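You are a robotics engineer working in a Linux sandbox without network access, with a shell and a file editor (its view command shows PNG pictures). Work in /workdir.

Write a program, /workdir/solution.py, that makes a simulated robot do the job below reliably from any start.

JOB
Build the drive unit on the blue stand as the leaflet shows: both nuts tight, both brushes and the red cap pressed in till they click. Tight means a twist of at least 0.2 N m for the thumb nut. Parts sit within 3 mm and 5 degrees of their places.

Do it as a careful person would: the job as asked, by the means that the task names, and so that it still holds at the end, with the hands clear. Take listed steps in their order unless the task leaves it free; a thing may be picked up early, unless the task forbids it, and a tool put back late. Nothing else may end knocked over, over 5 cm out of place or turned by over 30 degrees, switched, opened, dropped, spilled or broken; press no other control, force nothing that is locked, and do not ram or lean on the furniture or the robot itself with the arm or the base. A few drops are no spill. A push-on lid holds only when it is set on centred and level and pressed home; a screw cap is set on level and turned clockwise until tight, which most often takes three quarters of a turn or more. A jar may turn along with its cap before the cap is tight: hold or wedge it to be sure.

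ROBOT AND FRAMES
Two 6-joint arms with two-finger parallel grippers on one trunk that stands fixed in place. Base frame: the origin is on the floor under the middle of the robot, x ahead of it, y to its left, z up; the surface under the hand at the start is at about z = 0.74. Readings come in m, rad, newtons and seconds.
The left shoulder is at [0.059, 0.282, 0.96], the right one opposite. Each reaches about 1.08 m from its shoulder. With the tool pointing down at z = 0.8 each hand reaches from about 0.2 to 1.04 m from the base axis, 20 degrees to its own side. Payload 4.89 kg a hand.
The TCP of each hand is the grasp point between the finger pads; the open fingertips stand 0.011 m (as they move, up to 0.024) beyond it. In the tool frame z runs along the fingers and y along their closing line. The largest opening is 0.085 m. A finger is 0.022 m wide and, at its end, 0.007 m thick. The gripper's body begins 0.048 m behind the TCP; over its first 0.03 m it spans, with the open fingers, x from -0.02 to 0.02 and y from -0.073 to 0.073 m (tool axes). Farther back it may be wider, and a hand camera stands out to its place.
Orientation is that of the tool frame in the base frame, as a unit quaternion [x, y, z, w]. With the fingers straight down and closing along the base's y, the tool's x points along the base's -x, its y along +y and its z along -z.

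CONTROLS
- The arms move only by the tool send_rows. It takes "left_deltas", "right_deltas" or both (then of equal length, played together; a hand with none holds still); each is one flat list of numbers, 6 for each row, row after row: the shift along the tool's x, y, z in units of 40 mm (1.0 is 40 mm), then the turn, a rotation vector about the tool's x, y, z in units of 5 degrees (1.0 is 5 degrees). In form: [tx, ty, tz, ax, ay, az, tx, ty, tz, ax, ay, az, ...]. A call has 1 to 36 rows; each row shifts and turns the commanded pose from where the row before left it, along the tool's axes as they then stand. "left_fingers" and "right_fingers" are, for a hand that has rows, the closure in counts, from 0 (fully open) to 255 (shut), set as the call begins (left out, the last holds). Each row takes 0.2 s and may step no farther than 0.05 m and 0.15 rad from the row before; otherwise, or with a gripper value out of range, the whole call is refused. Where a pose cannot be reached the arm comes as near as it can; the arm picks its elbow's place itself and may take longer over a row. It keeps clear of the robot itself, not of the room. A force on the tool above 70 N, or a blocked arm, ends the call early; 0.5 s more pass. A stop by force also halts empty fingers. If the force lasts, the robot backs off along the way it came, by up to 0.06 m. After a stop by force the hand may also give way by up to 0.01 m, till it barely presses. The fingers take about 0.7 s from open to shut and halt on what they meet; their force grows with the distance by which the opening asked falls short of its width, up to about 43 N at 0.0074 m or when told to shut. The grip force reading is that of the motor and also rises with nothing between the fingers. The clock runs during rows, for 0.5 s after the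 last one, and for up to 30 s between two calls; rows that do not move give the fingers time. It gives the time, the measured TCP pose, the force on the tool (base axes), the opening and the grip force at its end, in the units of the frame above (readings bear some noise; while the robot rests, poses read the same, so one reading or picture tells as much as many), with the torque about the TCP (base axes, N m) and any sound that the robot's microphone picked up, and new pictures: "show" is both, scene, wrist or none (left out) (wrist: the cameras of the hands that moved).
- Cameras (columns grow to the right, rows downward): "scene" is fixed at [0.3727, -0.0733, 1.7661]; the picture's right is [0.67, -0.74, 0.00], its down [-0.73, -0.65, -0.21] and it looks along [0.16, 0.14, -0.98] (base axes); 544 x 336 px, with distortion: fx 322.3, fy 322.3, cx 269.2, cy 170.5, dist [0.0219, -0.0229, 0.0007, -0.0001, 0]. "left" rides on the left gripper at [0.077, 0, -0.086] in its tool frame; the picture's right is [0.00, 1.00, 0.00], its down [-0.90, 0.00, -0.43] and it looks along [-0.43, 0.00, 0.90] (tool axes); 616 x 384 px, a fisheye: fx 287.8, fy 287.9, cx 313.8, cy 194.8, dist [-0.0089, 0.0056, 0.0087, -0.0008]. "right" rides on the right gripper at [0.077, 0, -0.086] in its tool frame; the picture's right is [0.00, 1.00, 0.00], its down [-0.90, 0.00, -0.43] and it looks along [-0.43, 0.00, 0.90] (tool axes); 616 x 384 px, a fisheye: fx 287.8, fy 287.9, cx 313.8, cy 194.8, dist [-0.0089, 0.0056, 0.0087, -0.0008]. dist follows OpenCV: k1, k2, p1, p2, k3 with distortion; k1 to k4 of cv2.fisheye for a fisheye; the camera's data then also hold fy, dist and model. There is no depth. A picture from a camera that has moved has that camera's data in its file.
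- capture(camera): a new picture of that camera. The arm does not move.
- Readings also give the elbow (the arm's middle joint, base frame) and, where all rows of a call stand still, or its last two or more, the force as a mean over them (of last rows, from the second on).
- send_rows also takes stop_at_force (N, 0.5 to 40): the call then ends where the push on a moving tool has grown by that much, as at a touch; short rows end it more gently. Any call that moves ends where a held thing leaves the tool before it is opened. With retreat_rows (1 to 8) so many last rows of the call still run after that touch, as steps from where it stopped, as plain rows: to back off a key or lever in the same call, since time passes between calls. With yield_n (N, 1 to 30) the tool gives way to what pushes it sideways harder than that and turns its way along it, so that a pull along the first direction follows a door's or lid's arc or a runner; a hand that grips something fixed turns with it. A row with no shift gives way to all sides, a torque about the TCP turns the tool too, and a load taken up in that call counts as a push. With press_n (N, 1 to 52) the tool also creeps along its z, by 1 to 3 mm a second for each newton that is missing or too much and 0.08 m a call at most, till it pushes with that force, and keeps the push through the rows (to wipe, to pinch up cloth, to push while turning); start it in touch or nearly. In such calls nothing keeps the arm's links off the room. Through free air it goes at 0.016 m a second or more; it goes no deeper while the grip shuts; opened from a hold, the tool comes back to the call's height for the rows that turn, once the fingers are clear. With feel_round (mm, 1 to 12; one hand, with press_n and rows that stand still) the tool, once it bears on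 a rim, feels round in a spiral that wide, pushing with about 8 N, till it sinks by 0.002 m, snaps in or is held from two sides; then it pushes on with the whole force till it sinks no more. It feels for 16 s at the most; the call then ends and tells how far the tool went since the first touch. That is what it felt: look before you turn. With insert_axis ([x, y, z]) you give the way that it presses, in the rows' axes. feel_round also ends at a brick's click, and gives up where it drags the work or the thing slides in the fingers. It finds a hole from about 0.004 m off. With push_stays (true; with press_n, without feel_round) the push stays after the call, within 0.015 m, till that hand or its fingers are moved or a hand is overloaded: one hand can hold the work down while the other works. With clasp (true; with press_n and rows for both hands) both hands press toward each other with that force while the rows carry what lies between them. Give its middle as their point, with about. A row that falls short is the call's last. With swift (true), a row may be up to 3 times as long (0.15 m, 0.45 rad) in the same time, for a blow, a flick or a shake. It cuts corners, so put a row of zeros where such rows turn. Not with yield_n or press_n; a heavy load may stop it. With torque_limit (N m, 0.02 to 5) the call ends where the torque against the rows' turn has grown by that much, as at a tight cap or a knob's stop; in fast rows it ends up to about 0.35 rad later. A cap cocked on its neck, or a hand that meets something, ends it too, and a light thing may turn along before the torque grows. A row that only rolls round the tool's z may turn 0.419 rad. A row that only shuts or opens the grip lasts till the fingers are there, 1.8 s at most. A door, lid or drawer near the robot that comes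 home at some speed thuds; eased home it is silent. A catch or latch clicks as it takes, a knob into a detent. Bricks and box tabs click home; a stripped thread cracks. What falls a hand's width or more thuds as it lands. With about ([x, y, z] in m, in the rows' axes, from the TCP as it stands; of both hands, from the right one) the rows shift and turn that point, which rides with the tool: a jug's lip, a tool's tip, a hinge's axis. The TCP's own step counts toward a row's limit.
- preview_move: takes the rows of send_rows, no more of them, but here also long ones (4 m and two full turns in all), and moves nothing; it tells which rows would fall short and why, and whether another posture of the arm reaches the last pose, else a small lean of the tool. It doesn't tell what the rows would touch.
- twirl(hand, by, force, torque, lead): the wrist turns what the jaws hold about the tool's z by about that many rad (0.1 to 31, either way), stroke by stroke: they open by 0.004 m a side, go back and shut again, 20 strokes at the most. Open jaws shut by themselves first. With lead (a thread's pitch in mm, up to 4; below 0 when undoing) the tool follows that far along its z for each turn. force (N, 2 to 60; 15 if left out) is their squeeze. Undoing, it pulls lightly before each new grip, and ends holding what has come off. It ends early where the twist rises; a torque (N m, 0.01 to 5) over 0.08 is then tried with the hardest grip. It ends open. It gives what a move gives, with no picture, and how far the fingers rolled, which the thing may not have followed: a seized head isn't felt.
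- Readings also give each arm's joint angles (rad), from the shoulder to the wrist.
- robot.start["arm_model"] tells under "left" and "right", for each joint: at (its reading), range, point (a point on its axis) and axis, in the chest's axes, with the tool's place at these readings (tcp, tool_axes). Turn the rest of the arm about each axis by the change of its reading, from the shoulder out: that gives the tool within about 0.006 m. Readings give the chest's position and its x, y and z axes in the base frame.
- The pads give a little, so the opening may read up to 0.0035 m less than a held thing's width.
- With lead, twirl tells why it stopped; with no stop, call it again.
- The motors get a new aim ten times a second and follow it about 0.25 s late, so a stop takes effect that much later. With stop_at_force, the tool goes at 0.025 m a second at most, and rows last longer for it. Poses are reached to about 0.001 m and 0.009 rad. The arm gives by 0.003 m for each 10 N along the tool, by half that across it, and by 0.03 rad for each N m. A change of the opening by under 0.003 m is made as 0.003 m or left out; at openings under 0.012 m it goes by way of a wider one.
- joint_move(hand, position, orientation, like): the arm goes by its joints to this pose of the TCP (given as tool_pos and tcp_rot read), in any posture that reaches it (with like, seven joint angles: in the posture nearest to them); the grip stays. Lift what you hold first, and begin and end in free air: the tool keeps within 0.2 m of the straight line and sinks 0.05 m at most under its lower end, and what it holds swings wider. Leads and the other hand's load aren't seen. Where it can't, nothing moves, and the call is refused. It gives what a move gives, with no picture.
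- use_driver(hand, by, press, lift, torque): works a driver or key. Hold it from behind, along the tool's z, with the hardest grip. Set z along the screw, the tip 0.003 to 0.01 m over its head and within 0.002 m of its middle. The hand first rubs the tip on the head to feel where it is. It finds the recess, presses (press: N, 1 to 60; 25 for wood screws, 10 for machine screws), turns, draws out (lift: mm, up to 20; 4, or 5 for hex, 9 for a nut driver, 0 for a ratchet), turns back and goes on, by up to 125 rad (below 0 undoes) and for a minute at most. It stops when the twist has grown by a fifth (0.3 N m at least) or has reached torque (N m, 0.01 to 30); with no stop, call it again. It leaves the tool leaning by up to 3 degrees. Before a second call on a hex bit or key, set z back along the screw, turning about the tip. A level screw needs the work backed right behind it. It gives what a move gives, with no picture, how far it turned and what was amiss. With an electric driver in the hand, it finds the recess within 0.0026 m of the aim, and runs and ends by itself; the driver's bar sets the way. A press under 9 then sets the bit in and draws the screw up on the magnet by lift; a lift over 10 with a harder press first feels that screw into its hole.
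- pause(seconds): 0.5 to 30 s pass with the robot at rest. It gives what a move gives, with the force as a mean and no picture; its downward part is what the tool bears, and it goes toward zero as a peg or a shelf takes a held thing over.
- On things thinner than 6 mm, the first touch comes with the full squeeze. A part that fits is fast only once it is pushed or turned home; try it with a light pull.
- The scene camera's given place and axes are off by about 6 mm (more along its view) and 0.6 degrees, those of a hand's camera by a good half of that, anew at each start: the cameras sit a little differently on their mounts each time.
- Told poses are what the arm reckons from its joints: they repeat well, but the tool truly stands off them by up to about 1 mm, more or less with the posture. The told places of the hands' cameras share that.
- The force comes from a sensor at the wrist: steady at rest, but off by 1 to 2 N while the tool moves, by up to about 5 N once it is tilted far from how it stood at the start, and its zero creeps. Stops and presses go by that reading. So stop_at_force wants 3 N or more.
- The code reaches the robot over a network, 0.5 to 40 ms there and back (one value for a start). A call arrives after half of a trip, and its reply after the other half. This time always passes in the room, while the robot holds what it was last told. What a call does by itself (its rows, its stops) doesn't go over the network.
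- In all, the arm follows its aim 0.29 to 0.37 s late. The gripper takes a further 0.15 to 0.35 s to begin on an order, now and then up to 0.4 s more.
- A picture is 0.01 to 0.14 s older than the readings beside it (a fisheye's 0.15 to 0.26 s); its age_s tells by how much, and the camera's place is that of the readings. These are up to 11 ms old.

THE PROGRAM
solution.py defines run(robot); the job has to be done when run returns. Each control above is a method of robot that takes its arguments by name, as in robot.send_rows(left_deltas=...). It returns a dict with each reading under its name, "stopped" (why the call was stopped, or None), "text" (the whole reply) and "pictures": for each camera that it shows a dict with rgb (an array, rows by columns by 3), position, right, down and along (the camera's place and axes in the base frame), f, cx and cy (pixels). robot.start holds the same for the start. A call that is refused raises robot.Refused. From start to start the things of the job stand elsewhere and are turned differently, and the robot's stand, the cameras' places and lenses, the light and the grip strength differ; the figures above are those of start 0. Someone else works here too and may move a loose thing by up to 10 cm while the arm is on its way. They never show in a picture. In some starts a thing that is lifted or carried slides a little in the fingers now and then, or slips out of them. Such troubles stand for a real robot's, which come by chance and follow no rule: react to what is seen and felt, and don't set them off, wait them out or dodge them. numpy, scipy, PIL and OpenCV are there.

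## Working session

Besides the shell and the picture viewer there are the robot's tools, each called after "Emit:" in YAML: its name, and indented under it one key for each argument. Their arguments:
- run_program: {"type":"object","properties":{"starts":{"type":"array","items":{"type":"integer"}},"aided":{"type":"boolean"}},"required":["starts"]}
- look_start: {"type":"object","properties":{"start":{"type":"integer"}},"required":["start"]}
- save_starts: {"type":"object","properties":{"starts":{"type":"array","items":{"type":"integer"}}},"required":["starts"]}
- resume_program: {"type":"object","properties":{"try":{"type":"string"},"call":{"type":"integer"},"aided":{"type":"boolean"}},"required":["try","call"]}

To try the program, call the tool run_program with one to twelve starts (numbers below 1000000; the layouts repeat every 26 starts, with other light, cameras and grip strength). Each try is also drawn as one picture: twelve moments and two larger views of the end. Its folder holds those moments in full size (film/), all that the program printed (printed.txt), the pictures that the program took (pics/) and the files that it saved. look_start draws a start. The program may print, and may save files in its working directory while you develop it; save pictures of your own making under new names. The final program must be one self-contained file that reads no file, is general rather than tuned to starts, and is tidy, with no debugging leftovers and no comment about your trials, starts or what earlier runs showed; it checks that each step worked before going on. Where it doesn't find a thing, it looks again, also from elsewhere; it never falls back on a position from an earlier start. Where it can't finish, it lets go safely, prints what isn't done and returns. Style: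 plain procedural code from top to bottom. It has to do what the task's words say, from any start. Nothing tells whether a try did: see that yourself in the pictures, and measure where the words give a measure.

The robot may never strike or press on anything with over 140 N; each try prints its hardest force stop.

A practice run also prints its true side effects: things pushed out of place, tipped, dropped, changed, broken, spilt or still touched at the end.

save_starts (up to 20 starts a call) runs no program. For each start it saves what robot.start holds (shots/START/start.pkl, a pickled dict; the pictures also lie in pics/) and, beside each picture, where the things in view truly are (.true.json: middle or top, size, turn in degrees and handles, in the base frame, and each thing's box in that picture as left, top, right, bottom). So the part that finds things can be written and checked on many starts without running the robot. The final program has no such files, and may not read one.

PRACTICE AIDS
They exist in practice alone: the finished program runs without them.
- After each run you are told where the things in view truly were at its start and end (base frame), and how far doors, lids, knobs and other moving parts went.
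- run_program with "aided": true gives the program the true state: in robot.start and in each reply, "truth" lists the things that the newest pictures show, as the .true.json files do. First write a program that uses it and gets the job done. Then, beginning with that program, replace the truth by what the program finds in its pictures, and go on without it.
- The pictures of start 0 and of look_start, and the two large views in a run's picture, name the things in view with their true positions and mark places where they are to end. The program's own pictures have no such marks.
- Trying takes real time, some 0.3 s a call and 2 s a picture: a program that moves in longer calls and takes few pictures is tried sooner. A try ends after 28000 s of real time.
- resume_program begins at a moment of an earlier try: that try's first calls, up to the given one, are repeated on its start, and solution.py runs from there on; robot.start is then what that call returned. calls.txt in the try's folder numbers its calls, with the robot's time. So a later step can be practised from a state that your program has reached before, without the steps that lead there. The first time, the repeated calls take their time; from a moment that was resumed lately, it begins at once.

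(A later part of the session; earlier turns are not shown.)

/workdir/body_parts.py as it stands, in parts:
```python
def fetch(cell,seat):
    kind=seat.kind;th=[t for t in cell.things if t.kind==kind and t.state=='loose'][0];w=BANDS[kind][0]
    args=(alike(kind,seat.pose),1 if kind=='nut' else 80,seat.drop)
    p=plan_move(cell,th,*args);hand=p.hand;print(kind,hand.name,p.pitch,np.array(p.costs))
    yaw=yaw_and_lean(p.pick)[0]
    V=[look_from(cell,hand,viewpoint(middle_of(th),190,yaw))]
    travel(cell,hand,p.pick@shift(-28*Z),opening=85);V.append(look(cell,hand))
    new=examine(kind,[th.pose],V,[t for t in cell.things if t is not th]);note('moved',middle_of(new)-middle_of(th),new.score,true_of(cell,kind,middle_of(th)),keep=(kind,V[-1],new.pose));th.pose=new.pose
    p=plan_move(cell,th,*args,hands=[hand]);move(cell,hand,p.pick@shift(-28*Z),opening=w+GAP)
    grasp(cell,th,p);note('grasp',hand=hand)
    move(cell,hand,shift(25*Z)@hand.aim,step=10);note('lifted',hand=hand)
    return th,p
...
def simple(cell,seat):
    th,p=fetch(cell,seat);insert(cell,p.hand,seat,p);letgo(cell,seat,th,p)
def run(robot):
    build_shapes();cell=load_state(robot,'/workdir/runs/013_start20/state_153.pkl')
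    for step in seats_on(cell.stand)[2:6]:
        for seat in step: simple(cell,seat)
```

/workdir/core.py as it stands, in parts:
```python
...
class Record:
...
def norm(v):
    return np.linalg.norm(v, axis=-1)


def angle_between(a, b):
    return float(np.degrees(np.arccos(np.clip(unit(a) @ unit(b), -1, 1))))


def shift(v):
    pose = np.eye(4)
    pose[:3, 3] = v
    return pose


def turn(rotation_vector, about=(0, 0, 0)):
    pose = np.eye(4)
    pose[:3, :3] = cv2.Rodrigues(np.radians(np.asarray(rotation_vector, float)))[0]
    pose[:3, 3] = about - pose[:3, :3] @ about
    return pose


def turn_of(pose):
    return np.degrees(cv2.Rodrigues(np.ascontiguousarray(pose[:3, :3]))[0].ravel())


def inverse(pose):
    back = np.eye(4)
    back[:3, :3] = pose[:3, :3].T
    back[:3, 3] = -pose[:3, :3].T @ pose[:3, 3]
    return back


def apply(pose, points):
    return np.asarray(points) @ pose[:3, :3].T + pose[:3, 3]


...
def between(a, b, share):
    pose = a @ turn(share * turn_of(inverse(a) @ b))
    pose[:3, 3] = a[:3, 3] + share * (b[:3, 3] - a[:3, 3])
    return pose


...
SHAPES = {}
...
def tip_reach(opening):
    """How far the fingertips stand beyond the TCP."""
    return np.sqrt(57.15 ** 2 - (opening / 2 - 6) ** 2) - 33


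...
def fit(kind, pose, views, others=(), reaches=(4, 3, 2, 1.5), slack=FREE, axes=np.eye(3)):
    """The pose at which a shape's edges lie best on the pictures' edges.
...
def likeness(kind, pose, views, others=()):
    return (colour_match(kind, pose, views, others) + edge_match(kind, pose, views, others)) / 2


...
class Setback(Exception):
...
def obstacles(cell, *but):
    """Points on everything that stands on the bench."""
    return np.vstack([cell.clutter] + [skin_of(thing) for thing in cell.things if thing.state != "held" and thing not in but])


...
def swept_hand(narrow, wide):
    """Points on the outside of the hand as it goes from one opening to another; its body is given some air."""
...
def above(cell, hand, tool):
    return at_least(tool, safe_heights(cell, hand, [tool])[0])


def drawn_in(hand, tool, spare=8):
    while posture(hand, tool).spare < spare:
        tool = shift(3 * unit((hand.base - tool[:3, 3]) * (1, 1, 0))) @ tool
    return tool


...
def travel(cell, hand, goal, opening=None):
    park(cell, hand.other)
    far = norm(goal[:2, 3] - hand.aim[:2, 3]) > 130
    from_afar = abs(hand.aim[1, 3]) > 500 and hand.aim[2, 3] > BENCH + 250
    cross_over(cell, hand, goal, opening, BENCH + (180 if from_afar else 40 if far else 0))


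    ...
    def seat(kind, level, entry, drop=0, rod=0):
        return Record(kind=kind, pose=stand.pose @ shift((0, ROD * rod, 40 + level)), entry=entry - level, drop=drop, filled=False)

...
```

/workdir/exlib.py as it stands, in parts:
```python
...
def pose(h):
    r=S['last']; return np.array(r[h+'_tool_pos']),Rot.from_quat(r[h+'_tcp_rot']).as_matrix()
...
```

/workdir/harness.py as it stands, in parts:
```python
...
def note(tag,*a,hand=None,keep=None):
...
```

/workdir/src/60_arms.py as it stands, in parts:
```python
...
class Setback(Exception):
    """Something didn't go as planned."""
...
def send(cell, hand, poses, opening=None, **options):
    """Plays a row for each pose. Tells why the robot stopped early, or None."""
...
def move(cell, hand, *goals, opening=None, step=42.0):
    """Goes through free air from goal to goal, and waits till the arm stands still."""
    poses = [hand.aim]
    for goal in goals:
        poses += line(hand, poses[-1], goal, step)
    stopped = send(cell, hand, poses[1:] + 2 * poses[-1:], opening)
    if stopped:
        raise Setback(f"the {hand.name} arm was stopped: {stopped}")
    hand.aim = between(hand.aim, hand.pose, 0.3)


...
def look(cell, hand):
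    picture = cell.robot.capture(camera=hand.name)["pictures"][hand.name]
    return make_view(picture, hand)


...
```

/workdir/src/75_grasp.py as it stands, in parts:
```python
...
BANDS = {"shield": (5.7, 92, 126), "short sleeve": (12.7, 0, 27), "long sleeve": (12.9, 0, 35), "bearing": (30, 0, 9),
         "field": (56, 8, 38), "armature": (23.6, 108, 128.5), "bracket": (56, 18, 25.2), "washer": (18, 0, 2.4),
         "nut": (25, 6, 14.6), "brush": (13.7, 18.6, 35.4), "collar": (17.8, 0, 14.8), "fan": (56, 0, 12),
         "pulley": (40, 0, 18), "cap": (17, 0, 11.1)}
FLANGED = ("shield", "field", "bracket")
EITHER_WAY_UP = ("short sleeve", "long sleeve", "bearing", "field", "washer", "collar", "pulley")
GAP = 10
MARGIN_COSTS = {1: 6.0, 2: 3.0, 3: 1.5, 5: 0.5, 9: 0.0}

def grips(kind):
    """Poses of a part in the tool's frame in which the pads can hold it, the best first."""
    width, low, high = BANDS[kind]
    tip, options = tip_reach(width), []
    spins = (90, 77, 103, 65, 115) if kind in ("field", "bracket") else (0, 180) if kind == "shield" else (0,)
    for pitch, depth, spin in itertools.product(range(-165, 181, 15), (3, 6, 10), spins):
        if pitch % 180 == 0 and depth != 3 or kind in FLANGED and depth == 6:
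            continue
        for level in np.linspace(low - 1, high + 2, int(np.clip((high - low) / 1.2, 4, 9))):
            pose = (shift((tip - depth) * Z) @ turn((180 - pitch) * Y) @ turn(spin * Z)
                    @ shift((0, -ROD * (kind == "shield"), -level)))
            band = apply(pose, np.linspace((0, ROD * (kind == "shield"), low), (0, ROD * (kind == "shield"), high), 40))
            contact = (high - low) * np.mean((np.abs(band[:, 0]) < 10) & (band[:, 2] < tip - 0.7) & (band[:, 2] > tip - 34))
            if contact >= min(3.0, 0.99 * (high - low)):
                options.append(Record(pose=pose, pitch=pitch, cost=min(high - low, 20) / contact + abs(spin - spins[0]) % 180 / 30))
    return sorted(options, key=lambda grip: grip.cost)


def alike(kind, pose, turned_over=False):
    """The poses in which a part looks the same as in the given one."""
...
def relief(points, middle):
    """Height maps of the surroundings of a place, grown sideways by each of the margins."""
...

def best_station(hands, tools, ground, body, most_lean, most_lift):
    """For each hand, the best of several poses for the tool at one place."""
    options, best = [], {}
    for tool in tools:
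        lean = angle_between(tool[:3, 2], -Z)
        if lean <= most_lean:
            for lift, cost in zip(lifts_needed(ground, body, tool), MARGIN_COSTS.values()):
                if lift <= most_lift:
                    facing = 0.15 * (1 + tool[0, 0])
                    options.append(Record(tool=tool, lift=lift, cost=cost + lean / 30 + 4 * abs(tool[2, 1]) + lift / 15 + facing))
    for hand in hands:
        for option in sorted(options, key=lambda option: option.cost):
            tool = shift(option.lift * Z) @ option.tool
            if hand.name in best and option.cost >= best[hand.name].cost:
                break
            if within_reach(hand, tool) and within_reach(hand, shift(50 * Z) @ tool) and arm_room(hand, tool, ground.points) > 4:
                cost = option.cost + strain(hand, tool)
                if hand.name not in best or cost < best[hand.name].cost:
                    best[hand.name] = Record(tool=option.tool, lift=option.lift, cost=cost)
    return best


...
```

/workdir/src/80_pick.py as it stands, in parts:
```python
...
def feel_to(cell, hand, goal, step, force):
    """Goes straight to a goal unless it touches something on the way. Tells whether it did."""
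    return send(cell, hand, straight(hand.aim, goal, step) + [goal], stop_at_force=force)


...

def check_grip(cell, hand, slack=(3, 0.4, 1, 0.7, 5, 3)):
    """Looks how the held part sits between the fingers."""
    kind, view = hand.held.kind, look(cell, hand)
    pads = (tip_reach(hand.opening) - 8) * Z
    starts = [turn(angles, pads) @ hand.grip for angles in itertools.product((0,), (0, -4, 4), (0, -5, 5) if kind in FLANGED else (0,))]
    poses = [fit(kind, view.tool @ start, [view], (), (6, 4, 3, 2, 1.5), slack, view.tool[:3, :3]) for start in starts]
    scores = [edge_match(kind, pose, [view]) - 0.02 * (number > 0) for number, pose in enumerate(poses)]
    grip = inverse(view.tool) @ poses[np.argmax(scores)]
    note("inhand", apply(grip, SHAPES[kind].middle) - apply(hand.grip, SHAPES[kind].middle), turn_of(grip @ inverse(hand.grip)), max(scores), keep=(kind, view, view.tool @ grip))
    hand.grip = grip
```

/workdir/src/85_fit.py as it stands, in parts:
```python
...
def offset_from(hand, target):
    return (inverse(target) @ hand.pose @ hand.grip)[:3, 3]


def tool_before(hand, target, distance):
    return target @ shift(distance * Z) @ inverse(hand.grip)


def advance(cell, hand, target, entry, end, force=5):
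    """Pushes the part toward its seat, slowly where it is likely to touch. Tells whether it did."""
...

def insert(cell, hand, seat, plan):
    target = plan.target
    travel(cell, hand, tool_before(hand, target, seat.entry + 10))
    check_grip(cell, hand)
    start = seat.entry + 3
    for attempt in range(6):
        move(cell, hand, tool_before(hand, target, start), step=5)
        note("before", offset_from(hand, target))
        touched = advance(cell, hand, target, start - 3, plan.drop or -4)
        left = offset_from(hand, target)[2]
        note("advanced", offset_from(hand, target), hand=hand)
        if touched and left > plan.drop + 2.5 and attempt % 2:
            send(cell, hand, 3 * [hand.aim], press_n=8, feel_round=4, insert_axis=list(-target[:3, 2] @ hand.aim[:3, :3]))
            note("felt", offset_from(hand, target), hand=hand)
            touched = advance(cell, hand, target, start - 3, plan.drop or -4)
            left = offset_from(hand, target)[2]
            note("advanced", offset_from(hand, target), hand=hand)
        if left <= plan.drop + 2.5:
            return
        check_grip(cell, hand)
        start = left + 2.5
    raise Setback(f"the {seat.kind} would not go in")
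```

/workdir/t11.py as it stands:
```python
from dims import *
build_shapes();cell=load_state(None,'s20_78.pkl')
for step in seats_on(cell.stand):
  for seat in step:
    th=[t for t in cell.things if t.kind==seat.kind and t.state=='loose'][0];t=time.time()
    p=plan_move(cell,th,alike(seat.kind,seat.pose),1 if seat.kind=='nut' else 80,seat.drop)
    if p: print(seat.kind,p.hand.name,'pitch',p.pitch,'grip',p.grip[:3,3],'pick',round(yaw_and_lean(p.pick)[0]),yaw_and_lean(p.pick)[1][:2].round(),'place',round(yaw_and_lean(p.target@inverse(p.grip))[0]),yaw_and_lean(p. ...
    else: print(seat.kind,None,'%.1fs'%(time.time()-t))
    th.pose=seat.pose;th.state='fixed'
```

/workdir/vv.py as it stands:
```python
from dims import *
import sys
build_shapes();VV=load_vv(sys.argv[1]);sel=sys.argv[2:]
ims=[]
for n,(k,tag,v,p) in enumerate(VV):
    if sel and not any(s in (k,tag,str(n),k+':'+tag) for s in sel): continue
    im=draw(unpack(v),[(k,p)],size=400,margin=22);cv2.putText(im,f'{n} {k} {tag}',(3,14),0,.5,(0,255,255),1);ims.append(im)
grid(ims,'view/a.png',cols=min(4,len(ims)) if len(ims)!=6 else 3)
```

Emit:
resume_program:
  try: "013_start20"
  call: 153

```text
start 20: the program ran to its end; ended at 351 s after 40 calls; force stops 0; side effects: none; picture: runs/015_start20/film.png
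truly, at the start (base frame, m): end shield middle [0.653, 0.159, 0.803], turned -3.0 degrees; field stack middle [0.719, 0.3, 0.763], turned -50.0 degrees; motor armature middle [0.703, -0.194, 0.76], turned 84.0 degrees; brush bracket middle [0.743, -0.087, 0.757], turned 173.0 degrees; ball bearing middle [0.587, -0.136, 0.759], turned -98.0 degrees; short sleeve middle [0.535, -0.07, 0.753], turned -72.0 degrees; long sleeve middle [0.547, 0.338, 0.757], turned 141.0 degrees; thick washer middle [0.507, 0.281, 0.758], turned -90.0 degrees; ball bearing middle [0.579, -0.19, 0.759], turned -98.0 degrees; short sleeve middle [0.456, 0.081, 0.753], turned 70.0 degrees; long sleeve middle [0.637, 0.247, 0.757], turned 122.0 degrees; thick washer middle [0.507, 0.227, 0.758], turned -90.0 degrees; shaft collar middle [0.406, 0.123, 0.747], turned 47.0 degrees; cooling fan middle [0.716, 0.015, 0.746], turned 131.0 degrees; belt pulley middle [0.421, -0.084, 0.749], turned -159.0 degrees; thumb nut middle [0.42, 0.263, 0.747], turned 86.0 degrees
truly, at the end (base frame, m): end shield middle [0.615, 0.0, 0.843], turned -89.0 degrees; field stack middle [0.719, 0.3, 0.763], turned -50.0 degrees; motor armature middle [0.703, -0.194, 0.76], turned 84.0 degrees; brush bracket middle [0.743, -0.087, 0.757], turned 173.0 degrees; ball bearing middle [0.587, -0.136, 0.759], turned -98.0 degrees; short sleeve middle [0.576, 0.0, 0.801], turned -124.0 degrees; long sleeve middle [0.547, 0.338, 0.757], turned 141.0 degrees; thick washer middle [0.507, 0.281, 0.758], turned -90.0 degrees; ball bearing middle [0.579, -0.189, 0.759], turned -93.0 degrees; short sleeve middle [0.655, 0.001, 0.801], turned 14.0 degrees; long sleeve middle [0.637, 0.247, 0.757], turned 122.0 degrees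; thick washer middle [0.507, 0.227, 0.758], turned -90.0 degrees; shaft collar middle [0.406, 0.123, 0.747], turned 47.0 degrees; cooling fan middle [0.716, 0.015, 0.746], turned 131.0 degrees; belt pulley middle [0.421, -0.084, 0.749], turned -159.0 degrees; thumb nut middle [0.42, 0.263, 0.747], turned 86.0 degrees
(0, 0, 0)  [ 1.71 -1.2   1.2 ] [-0.34  0.34  0.23]
(0, 0, 0)  [ 1.71 -1.2   1.2 ] [-0.34  0.34  0.23]
(0, 0, -1.5)  [ 2.01 -1.2   0.3 ] [-0.34  0.34  0.23]
(0, 0, -1.5)  [ 2.01 -1.5   0.9 ] [-0.34  0.34  0.23]
(0, 0, -1.5)  [ 1.81 -1.6   0.5 ] [-0.34  0.34  0.23]
(0, 0, -1.5)  [ 1.81 -1.7   1.  ] [-0.34  0.34  0.23]
(0, 0, -1.5)  [ 2.11 -1.5   0.3 ] [-0.34  0.34  0.23]
(0, 0, -1.5)  [ 2.01 -1.6   0.8 ] [-0.34  0.34  0.23]
(0, 0, 1.5)  [ 2.01 -1.5   0.2 ] [-0.34  0.34  0.23]
(0, 0, 1.5)  [ 1.91 -1.5   0.9 ] [-0.34  0.34  0.23]
(0, 0, 1.5)  [ 1.91 -1.6   0.3 ] [-0.34  0.34  0.23]
(0, 0.3, -1.5)  [ 2.11 -1.8   1.1 ] [-0.34  0.34  0.23]
(0, 0.3, -1.5)  [ 2.31 -1.3   0.5 ] [-0.34  0.34  0.23]
(0, 0.3, -1.5)  [ 1.21 -1.2   1.  ] [-0.34  0.34  0.23]
(0, 0.3, -1.5)  [ 1.91 -0.8   0.4 ] [-0.34  0.34  0.23]
(0, 0.3, -1.5)  [ 1.61 -0.9   0.9 ] [-0.34  0.34  0.23]
(0, -0.3, 0)  [ 1.61 -0.6   0.9 ] [-0.34  0.34  0.23]
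(0, -0.3, 0)  [ 1.31 -1.4   1.3 ] [-0.34  0.34  0.23]
(0, -0.3, 0)  [ 1.31 -1.    1.2 ] [-0.34  0.34  0.23]
(0, -0.3, 0)  [ 2.21 -1.    1.  ] [-0.34  0.46  0.23]
(0, -0.3, 0)  [ 2.21 -0.7   1.1 ] [-0.34  0.34  0.23]
(0.4, 0, 0)  [ 1.81 -0.7   1.1 ] [-0.34  0.34  0.23]
(0.4, 0, 0)  [ 1.31 -0.6   1.1 ] [-0.34  0.34  0.23]
(0.4, 0, 0)  [ 1.71 -1.4   0.9 ] [-0.34  0.34  0.23]
(0.4, 0, 0)  [ 1.31 -1.4   0.9 ] [-0.34  0.34  0.23]
(0, 0, 6)  [ 1.61 -1.3   0.6 ] [-0.34  0.34  0.23]
(0, 0, -6)  [ 1.51 -1.5   0.8 ] [-0.34  0.34  0.23]
(0, 0, 6)  [ 1.41 -1.4   0.3 ] [-0.34  0.34  0.23]
(0, 0, -6)  [ 1.31 -1.4   0.9 ] [-0.34  0.34  0.23]
(0, 0, 6)  [ 1.21 -1.4   0.5 ] [-0.34  0.34  0.23]
(0, 0, -6)  [ 1.21 -1.3   0.9 ] [-0.34  0.34  0.23]
(0, 0, 0) (0, 0.15, 0) [ 1.21 -1.3   0.9 ] [-0.34  0.19  0.23]
(0, 0, 0) (0, 0.15, 0) [ 1.31 -1.4   0.8 ] [-0.23  0.5   0.23]
(0, 0, 0) (0, 0.15, 0) [ 1.31 -1.4   0.9 ] [-0.23  0.35  0.23]
(0, 0, 0) (0, 0.15, 0) [ 1.31 -1.4   0.9 ] [-0.23  0.2   0.23]
(0, 0, -1.5) (0.15, 0, 0) [ 1.61 -1.5  -0.  ] [-0.38  0.2   0.23]
(0, 0, -1.5) (0.15, 0, 0) [ 1.21 -1.5   0.7 ] [-0.53  0.2   0.23]
(0, 0, -1.5) (0.15, 0, 0) [ 1.31 -1.4   1.  ] [-0.68  0.2   0.23]
(0, 0, -1.5) (0.15, 0, 0) [ 1.51 -1.5   0.2 ] [-0.14  0.43  0.23]
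```

```bash
cd /workdir && head -14 runs/015_start20/printed.txt
```

```text
(0, 0, 0)  [ 1.71 -1.2   1.2 ] [-0.34  0.34  0.23]
(0, 0, 0)  [ 1.71 -1.2   1.2 ] [-0.34  0.34  0.23]
(0, 0, -1.5)  [ 2.01 -1.2   0.3 ] [-0.34  0.34  0.23]
(0, 0, -1.5)  [ 2.01 -1.5   0.9 ] [-0.34  0.34  0.23]
(0, 0, -1.5)  [ 1.81 -1.6   0.5 ] [-0.34  0.34  0.23]
(0, 0, -1.5)  [ 1.81 -1.7   1.  ] [-0.34  0.34  0.23]
(0, 0, -1.5)  [ 2.11 -1.5   0.3 ] [-0.34  0.34  0.23]
(0, 0, -1.5)  [ 2.01 -1.6   0.8 ] [-0.34  0.34  0.23]
(0, 0, 1.5)  [ 2.01 -1.5   0.2 ] [-0.34  0.34  0.23]
(0, 0, 1.5)  [ 1.91 -1.5   0.9 ] [-0.34  0.34  0.23]
(0, 0, 1.5)  [ 1.91 -1.6   0.3 ] [-0.34  0.34  0.23]
(0, 0.3, -1.5)  [ 2.11 -1.8   1.1 ] [-0.34  0.34  0.23]
(0, 0.3, -1.5)  [ 2.31 -1.3   0.5 ] [-0.34  0.34  0.23]
(0, 0.3, -1.5)  [ 1.21 -1.2   1.  ] [-0.34  0.34  0.23]
```

```bash
cd /workdir
python3 - <<'E'
p='/workdir/src/60_arms.py';s=open(p).read()
s=s.replace('''    hand.aim = between(hand.aim, hand.pose, 0.3)
''','''    drift = hand.pose[:3, 3] - hand.aim[:3, 3]
    hand.aim = shift(drift * np.clip(1 - 0.7 / max(norm(drift), 0.1), 0.1, 1)) @ hand.aim


def settle(cell, hand, goal, opening=None, back=Z, step=8.0):
    """The arm ignores very small last steps, so an exact pose is reached from a little way off."""
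    near = shift(2.4 * back) @ turn(1.3 * Z, goal[:3, 3]) @ goal
    move(cell, hand, near, goal, opening=opening, step=step)
''')
open(p,'w').write(s)
p='/workdir/src/75_grasp.py';s=open(p).read()
s=s.replace("(3, 6, 10), spins)","(3, 6, 10, 14), spins)").replace("if contact >= min(3.0, 0.99 * (high - low)):","if contact >= LEAST_CONTACT.get(kind, 3):")
s=s.replace("GAP = 10\n","LEAST_CONTACT = {\"shield\": 20, \"field\": 12, \"armature\": 15, \"bracket\": 6, \"washer\": 2.3}\nGAP = 10\n")
s+='''def plan_setting(cell, hand, targets, most_lean, most_drop):
    """The best of the target poses for what the hand holds, as it now holds it."""
    width, back = BANDS[hand.held.kind][0], inverse(hand.grip)
    place = best_station([hand], [pose @ back for pose in targets], relief(obstacles(cell), targets[0][:3, 3]),
                         swept_hand(width, width + GAP), most_lean + 10, most_drop + 1, hand.aim).get(hand.name)
    return place and Record(hand=hand, target=place.tool @ hand.grip, drop=min(place.lift, most_drop))


'''
s=s.replace("def best_station(hands, tools, ground, body, most_lean, most_lift):","def best_station(hands, tools, ground, body, most_lean, most_lift, now=None):")
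s=s.replace("facing = 0.15 * (1 + tool[0, 0])","facing = 0.15 * (1 + tool[0, 0]) if now is None else min(2, angle_between(tool[:3, 1], now[:3, 1]) / 8)")
open(p,'w').write(s)
p='/workdir/src/80_pick.py';s=open(p).read()
s=s[:s.index("def check_grip")]+'''def check_grip(cell, hand, slack=(3, 0.4, 1, 0.7, 5, 3)):
    """Looks how the held part sits between the fingers. Tells how far it has moved there."""
    kind, view = hand.held.kind, look(cell, hand)
    pads = (tip_reach(hand.opening) - 8) * Z
    swings = (0, -4, 4, -9, 9, -15, 15, -22, 22, -30, 30) if SHAPES[kind].radius > 45 else (0, -10, 10)
    starts = [turn((0, swing, 0), pads) for swing in swings] + [shift(way) for way in (3 * X, -3 * X, 4 * Z)]
    starts += [turn((0, swing, spin), pads) for swing in (-2, 2) for spin in (-10, -5, 5, 10) if kind in FLANGED]
    poses = [fit(kind, view.tool @ start @ hand.grip, [view], (), (6, 4, 3, 2, 1.5), slack, view.tool[:3, :3]) for start in starts]
    scores = [likeness(kind, pose, [view]) - 0.02 * (number > 0) for number, pose in enumerate(poses)]
    grip = inverse(view.tool) @ poses[np.argmax(scores)]
    note("inhand", apply(grip, SHAPES[kind].middle) - apply(hand.grip, SHAPES[kind].middle), turn_of(grip @ inverse(hand.grip)), np.argmax(scores), max(scores), keep=(kind, view, view.tool @ grip))
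    moved = norm(apply(grip, SHAPES[kind].corners) - apply(hand.grip, SHAPES[kind].corners)).max()
    hand.grip = grip
    return moved


'''
open(p,'w').write(s)
p='/workdir/src/85_fit.py';s=open(p).read()
s=s[:s.index("def insert")]+'''def bring(cell, hand, seat, plan):
    """Carries the part to above its seat, and looks till it's sure how the part sits in the hand."""
    goal = tool_before(hand, plan.target, seat.entry + 10)
    if angle_between(plan.target[:3, 2], (hand.aim @ hand.grip)[:3, 2]) > 30 and seat.kind != "brush":
        travel(cell, hand, above(cell, hand, drawn_in(hand, shift(hand.aim[:3, 3] - goal[:3, 3]) @ goal)))
    for _ in range(4):
        travel(cell, hand, above(cell, hand, tool_before(hand, plan.target, seat.entry + 10)))
        moved = check_grip(cell, hand)
        plan = plan_setting(cell, hand, alike(seat.kind, seat.pose), 1 if seat.kind == "nut" else 80, seat.drop)
        if plan is None:
            break
        if moved < 4:
            return plan
    raise Setback(f"the {seat.kind} sits badly in the fingers")


def insert(cell, hand, seat, plan):
    target = plan.target
    start = seat.entry + 3
    move(cell, hand, tool_before(hand, target, offset_from(hand, target)[2]))
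    if offset_from(hand, target)[2] > start + 25:
        if feel_to(cell, hand, tool_before(hand, target, start + 6), 5, 4):
            raise Setback("met")
        check_grip(cell, hand)
    for attempt in range(4):
        settle(cell, hand, tool_before(hand, target, start), back=target[:3, 2])
        note("before", offset_from(hand, target))
        touched = advance(cell, hand, target, start - 3, plan.drop or -4)
        left = offset_from(hand, target)[2]
        note("advanced", offset_from(hand, target), hand=hand)
        if touched and left > plan.drop + 2.5 and attempt % 2:
            send(cell, hand, 3 * [hand.aim], press_n=8, feel_round=3, insert_axis=list(-target[:3, 2] @ hand.aim[:3, :3]))
            note("felt", offset_from(hand, target), hand=hand)
            left = offset_from(hand, target)[2]
        if left <= plan.drop + 2.5:
            return
        if check_grip(cell, hand) > 6:
            break
        start = left + 2.5
    raise Setback(f"the {seat.kind} would not go in")


'''
open(p,'w').write(s)
p='/workdir/body_parts.py';s=open(p).read()
s=s.replace("insert(cell,p.hand,seat,p);","p=bring(cell,p.hand,seat,p);insert(cell,p.hand,seat,p);").replace("move(cell,hand,p.pick@shift(-28*Z),opening=w+GAP)","settle(cell,hand,p.pick@shift(-28*Z),opening=w+GAP)")
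s=s.replace("013_start20/state_153","014_start20/state_170").replace("[2:6]","[3:4]")
s=s.replace("    for step in","    for h in cell.hands: h.aim=h.pose;send(cell,h,[h.aim],yield_n=20)\n    for step in")
open(p,'w').write(s)
E
sh mk.sh body_parts.py; python3 t11.py | grep armat
```

```text
armature right pitch -75 grip [117.54   0.    52.35] pick -8 [-8. 17.] place 0 [  0. -75.] drop 0.0 [1.3  7.32 3.11] 0.2s
```

Emit:
resume_program:
  try: "014_start20"
  call: 170
  aided: true

```text
start 20: the program crashed; ended at 417 s after 34 calls; force stops 0; side effects: none; picture: runs/016_start20/film.png
truly, at the start (base frame, m): end shield middle [0.653, 0.159, 0.803], turned -3.0 degrees; field stack middle [0.719, 0.3, 0.763], turned -50.0 degrees; motor armature middle [0.703, -0.194, 0.76], turned 84.0 degrees; brush bracket middle [0.743, -0.087, 0.757], turned 173.0 degrees; ball bearing middle [0.587, -0.136, 0.759], turned -98.0 degrees; short sleeve middle [0.535, -0.07, 0.753], turned -72.0 degrees; long sleeve middle [0.547, 0.338, 0.757], turned 141.0 degrees; thick washer middle [0.507, 0.281, 0.758], turned -90.0 degrees; ball bearing middle [0.579, -0.19, 0.759], turned -98.0 degrees; short sleeve middle [0.456, 0.081, 0.753], turned 70.0 degrees; long sleeve middle [0.637, 0.247, 0.757], turned 122.0 degrees; thick washer middle [0.507, 0.227, 0.758], turned -90.0 degrees; shaft collar middle [0.406, 0.123, 0.747], turned 47.0 degrees; cooling fan middle [0.716, 0.015, 0.746], turned 131.0 degrees; belt pulley middle [0.421, -0.084, 0.749], turned -159.0 degrees; thumb nut middle [0.42, 0.263, 0.747], turned 86.0 degrees
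truly, at the end (base frame, m): end shield middle [0.615, 0.0, 0.843], turned -89.0 degrees; field stack middle [0.615, -0.001, 0.83], turned -89.0 degrees; motor armature middle [0.614, 0.0, 0.848], turned 100.0 degrees; brush bracket middle [0.743, -0.087, 0.757], turned 173.0 degrees; ball bearing middle [0.587, -0.136, 0.759], turned -98.0 degrees; short sleeve middle [0.576, 0.0, 0.801], turned -124.0 degrees; long sleeve middle [0.546, 0.339, 0.757], turned 146.0 degrees; thick washer middle [0.507, 0.281, 0.758], turned -90.0 degrees; ball bearing middle [0.579, -0.189, 0.759], turned -93.0 degrees; short sleeve middle [0.654, 0.001, 0.801], turned 14.0 degrees; long sleeve middle [0.637, 0.247, 0.757], turned 122.0 degrees; thick washer middle [0.507, 0.227, 0.758], turned -90.0 degrees; shaft collar middle [0.406, 0.123, 0.747], turned 47.0 degrees; cooling fan middle [0.716, 0.015, 0.746], turned 131.0 degrees; belt pulley middle [0.421, -0.084, 0.749], turned -159.0 degrees; thumb nut middle [0.42, 0.263, 0.747], turned 86.0 degrees
armature right -75 [1.3  7.32 3.11]
   moved [ 0.07 -0.08 -0.84] 0.72 (array([ 703., -194.,  760.]), 90, 84.0) #0
   grasp  F[ 0.1 -1.7  1.9] Tz-0.04 o24.0 
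   lifted  F[ 0.  -1.1 -3.9] Tz-0.06 o23.5 
   inhand [-4.47  0.14  8.11] [ -0.33 -30.35  -1.53] 9 0.38 #1
   inhand [ 0.13  0.26 -0.37] [-0.12 -0.51  1.78] 0 0.57 #2
   inhand [ 0.2  -0.07 -0.04] [ 0.06  0.3  -1.12] 0 0.56 #3
   before [-0.21  0.67 53.04]
   advanced [ 0.39  0.37 -2.76] F[ 0.6  0.3 -1.4] Tz0.06 o23.5 
   after [ 0.51  0.2  -2.02] 0.47 (array([614.,   0., 848.]), 0, 100.0) [615.38   0.18 849.25] #4
== state 195: armature
long sleeve left 0 [0.85 0.   1.51]
   moved [-0.04  0.17  0.  ] 0.80 (array([547., 338., 757.]), 0, 141.0) #5
   grasp  F[-0.6  0.1  0.5] Tz0.01 o12.7 
Traceback (most recent call last):
  File "solution.py", line 1494, in run
    for seat in step: simple(cell,seat)
                      ~~~~~~^^^^^^^^^^^
  File "solution.py", line 1489, in simple
    th,p=fetch(cell,seat);p=bring(cell,p.hand,seat,p);insert(cell,p.hand,seat,p);letgo(cell,seat,th,p)
         ~~~~~^^^^^^^^^^^
  File "solution.py", line 1480, in fetch
    move(cell,hand,shift(25*Z)@hand.aim,step=10);note('lifted',hand=hand)
    ~~~~^^^^^^^^^^^^^^^^^^^^^^^^^^^^^^^^^^^^^^^^
  File "solution.py", line 902, in move
    raise Setback(f"the {hand.name} arm was stopped: {stopped}")
<run_path>.Setback: the left arm was stopped: stopped in row 5 (left hand): the held thing left the tool; the commanded pose is now the measured one
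```

```bash
cd /workdir && python3 vv.py 016_start20 0 1 2 3; ls runs/016_start20/film runs/016_start20/pics | tr '\n' ' ' | cut -c1-600; sed -n 170,196p runs/016_start20/calls.txt | tr '\n' ';'
```

```text
runs/016_start20/film: 00_302s.png 01_319s.png 02_319s.png 03_337s.png 04_337s.png 05_356s.png 06_356s.png 07_377s.png 08_377s.png 09_402s.png 10_402s.png 11_417s.png  runs/016_start20/pics: 211_right.json 211_right.png 214_right.json 214_right.png 221_right.json 221_right.png 224_right.json 224_right.png 227_right.json 227_right.png 232_right.json 232_right.png 237_left.json 237_left.png 239_left.json 239_left.png 
170 339.5 s pause;171 342.0 s send_rows;172 342.8 s send_rows;173 348.4 s send_rows;174 354.1 s send_rows;175 354.1 s capture;176 356.2 s send_rows;177 356.2 s capture;178 358.0 s send_rows;179 360.1 s send_rows;180 361.3 s send_rows;181 363.0 s send_rows;182 367.1 s send_rows;183 370.4 s send_rows;184 370.4 s capture;185 376.8 s send_rows;186 376.8 s capture;187 378.5 s send_rows;188 381.8 s send_rows;189 381.8 s capture;190 383.5 s send_rows;191 388.4 s send_rows;192 389.6 s send_rows;193 391.3 s send_rows;194 391.3 s capture;195 392.4 s pause;196 401.9 s send_rows;
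```

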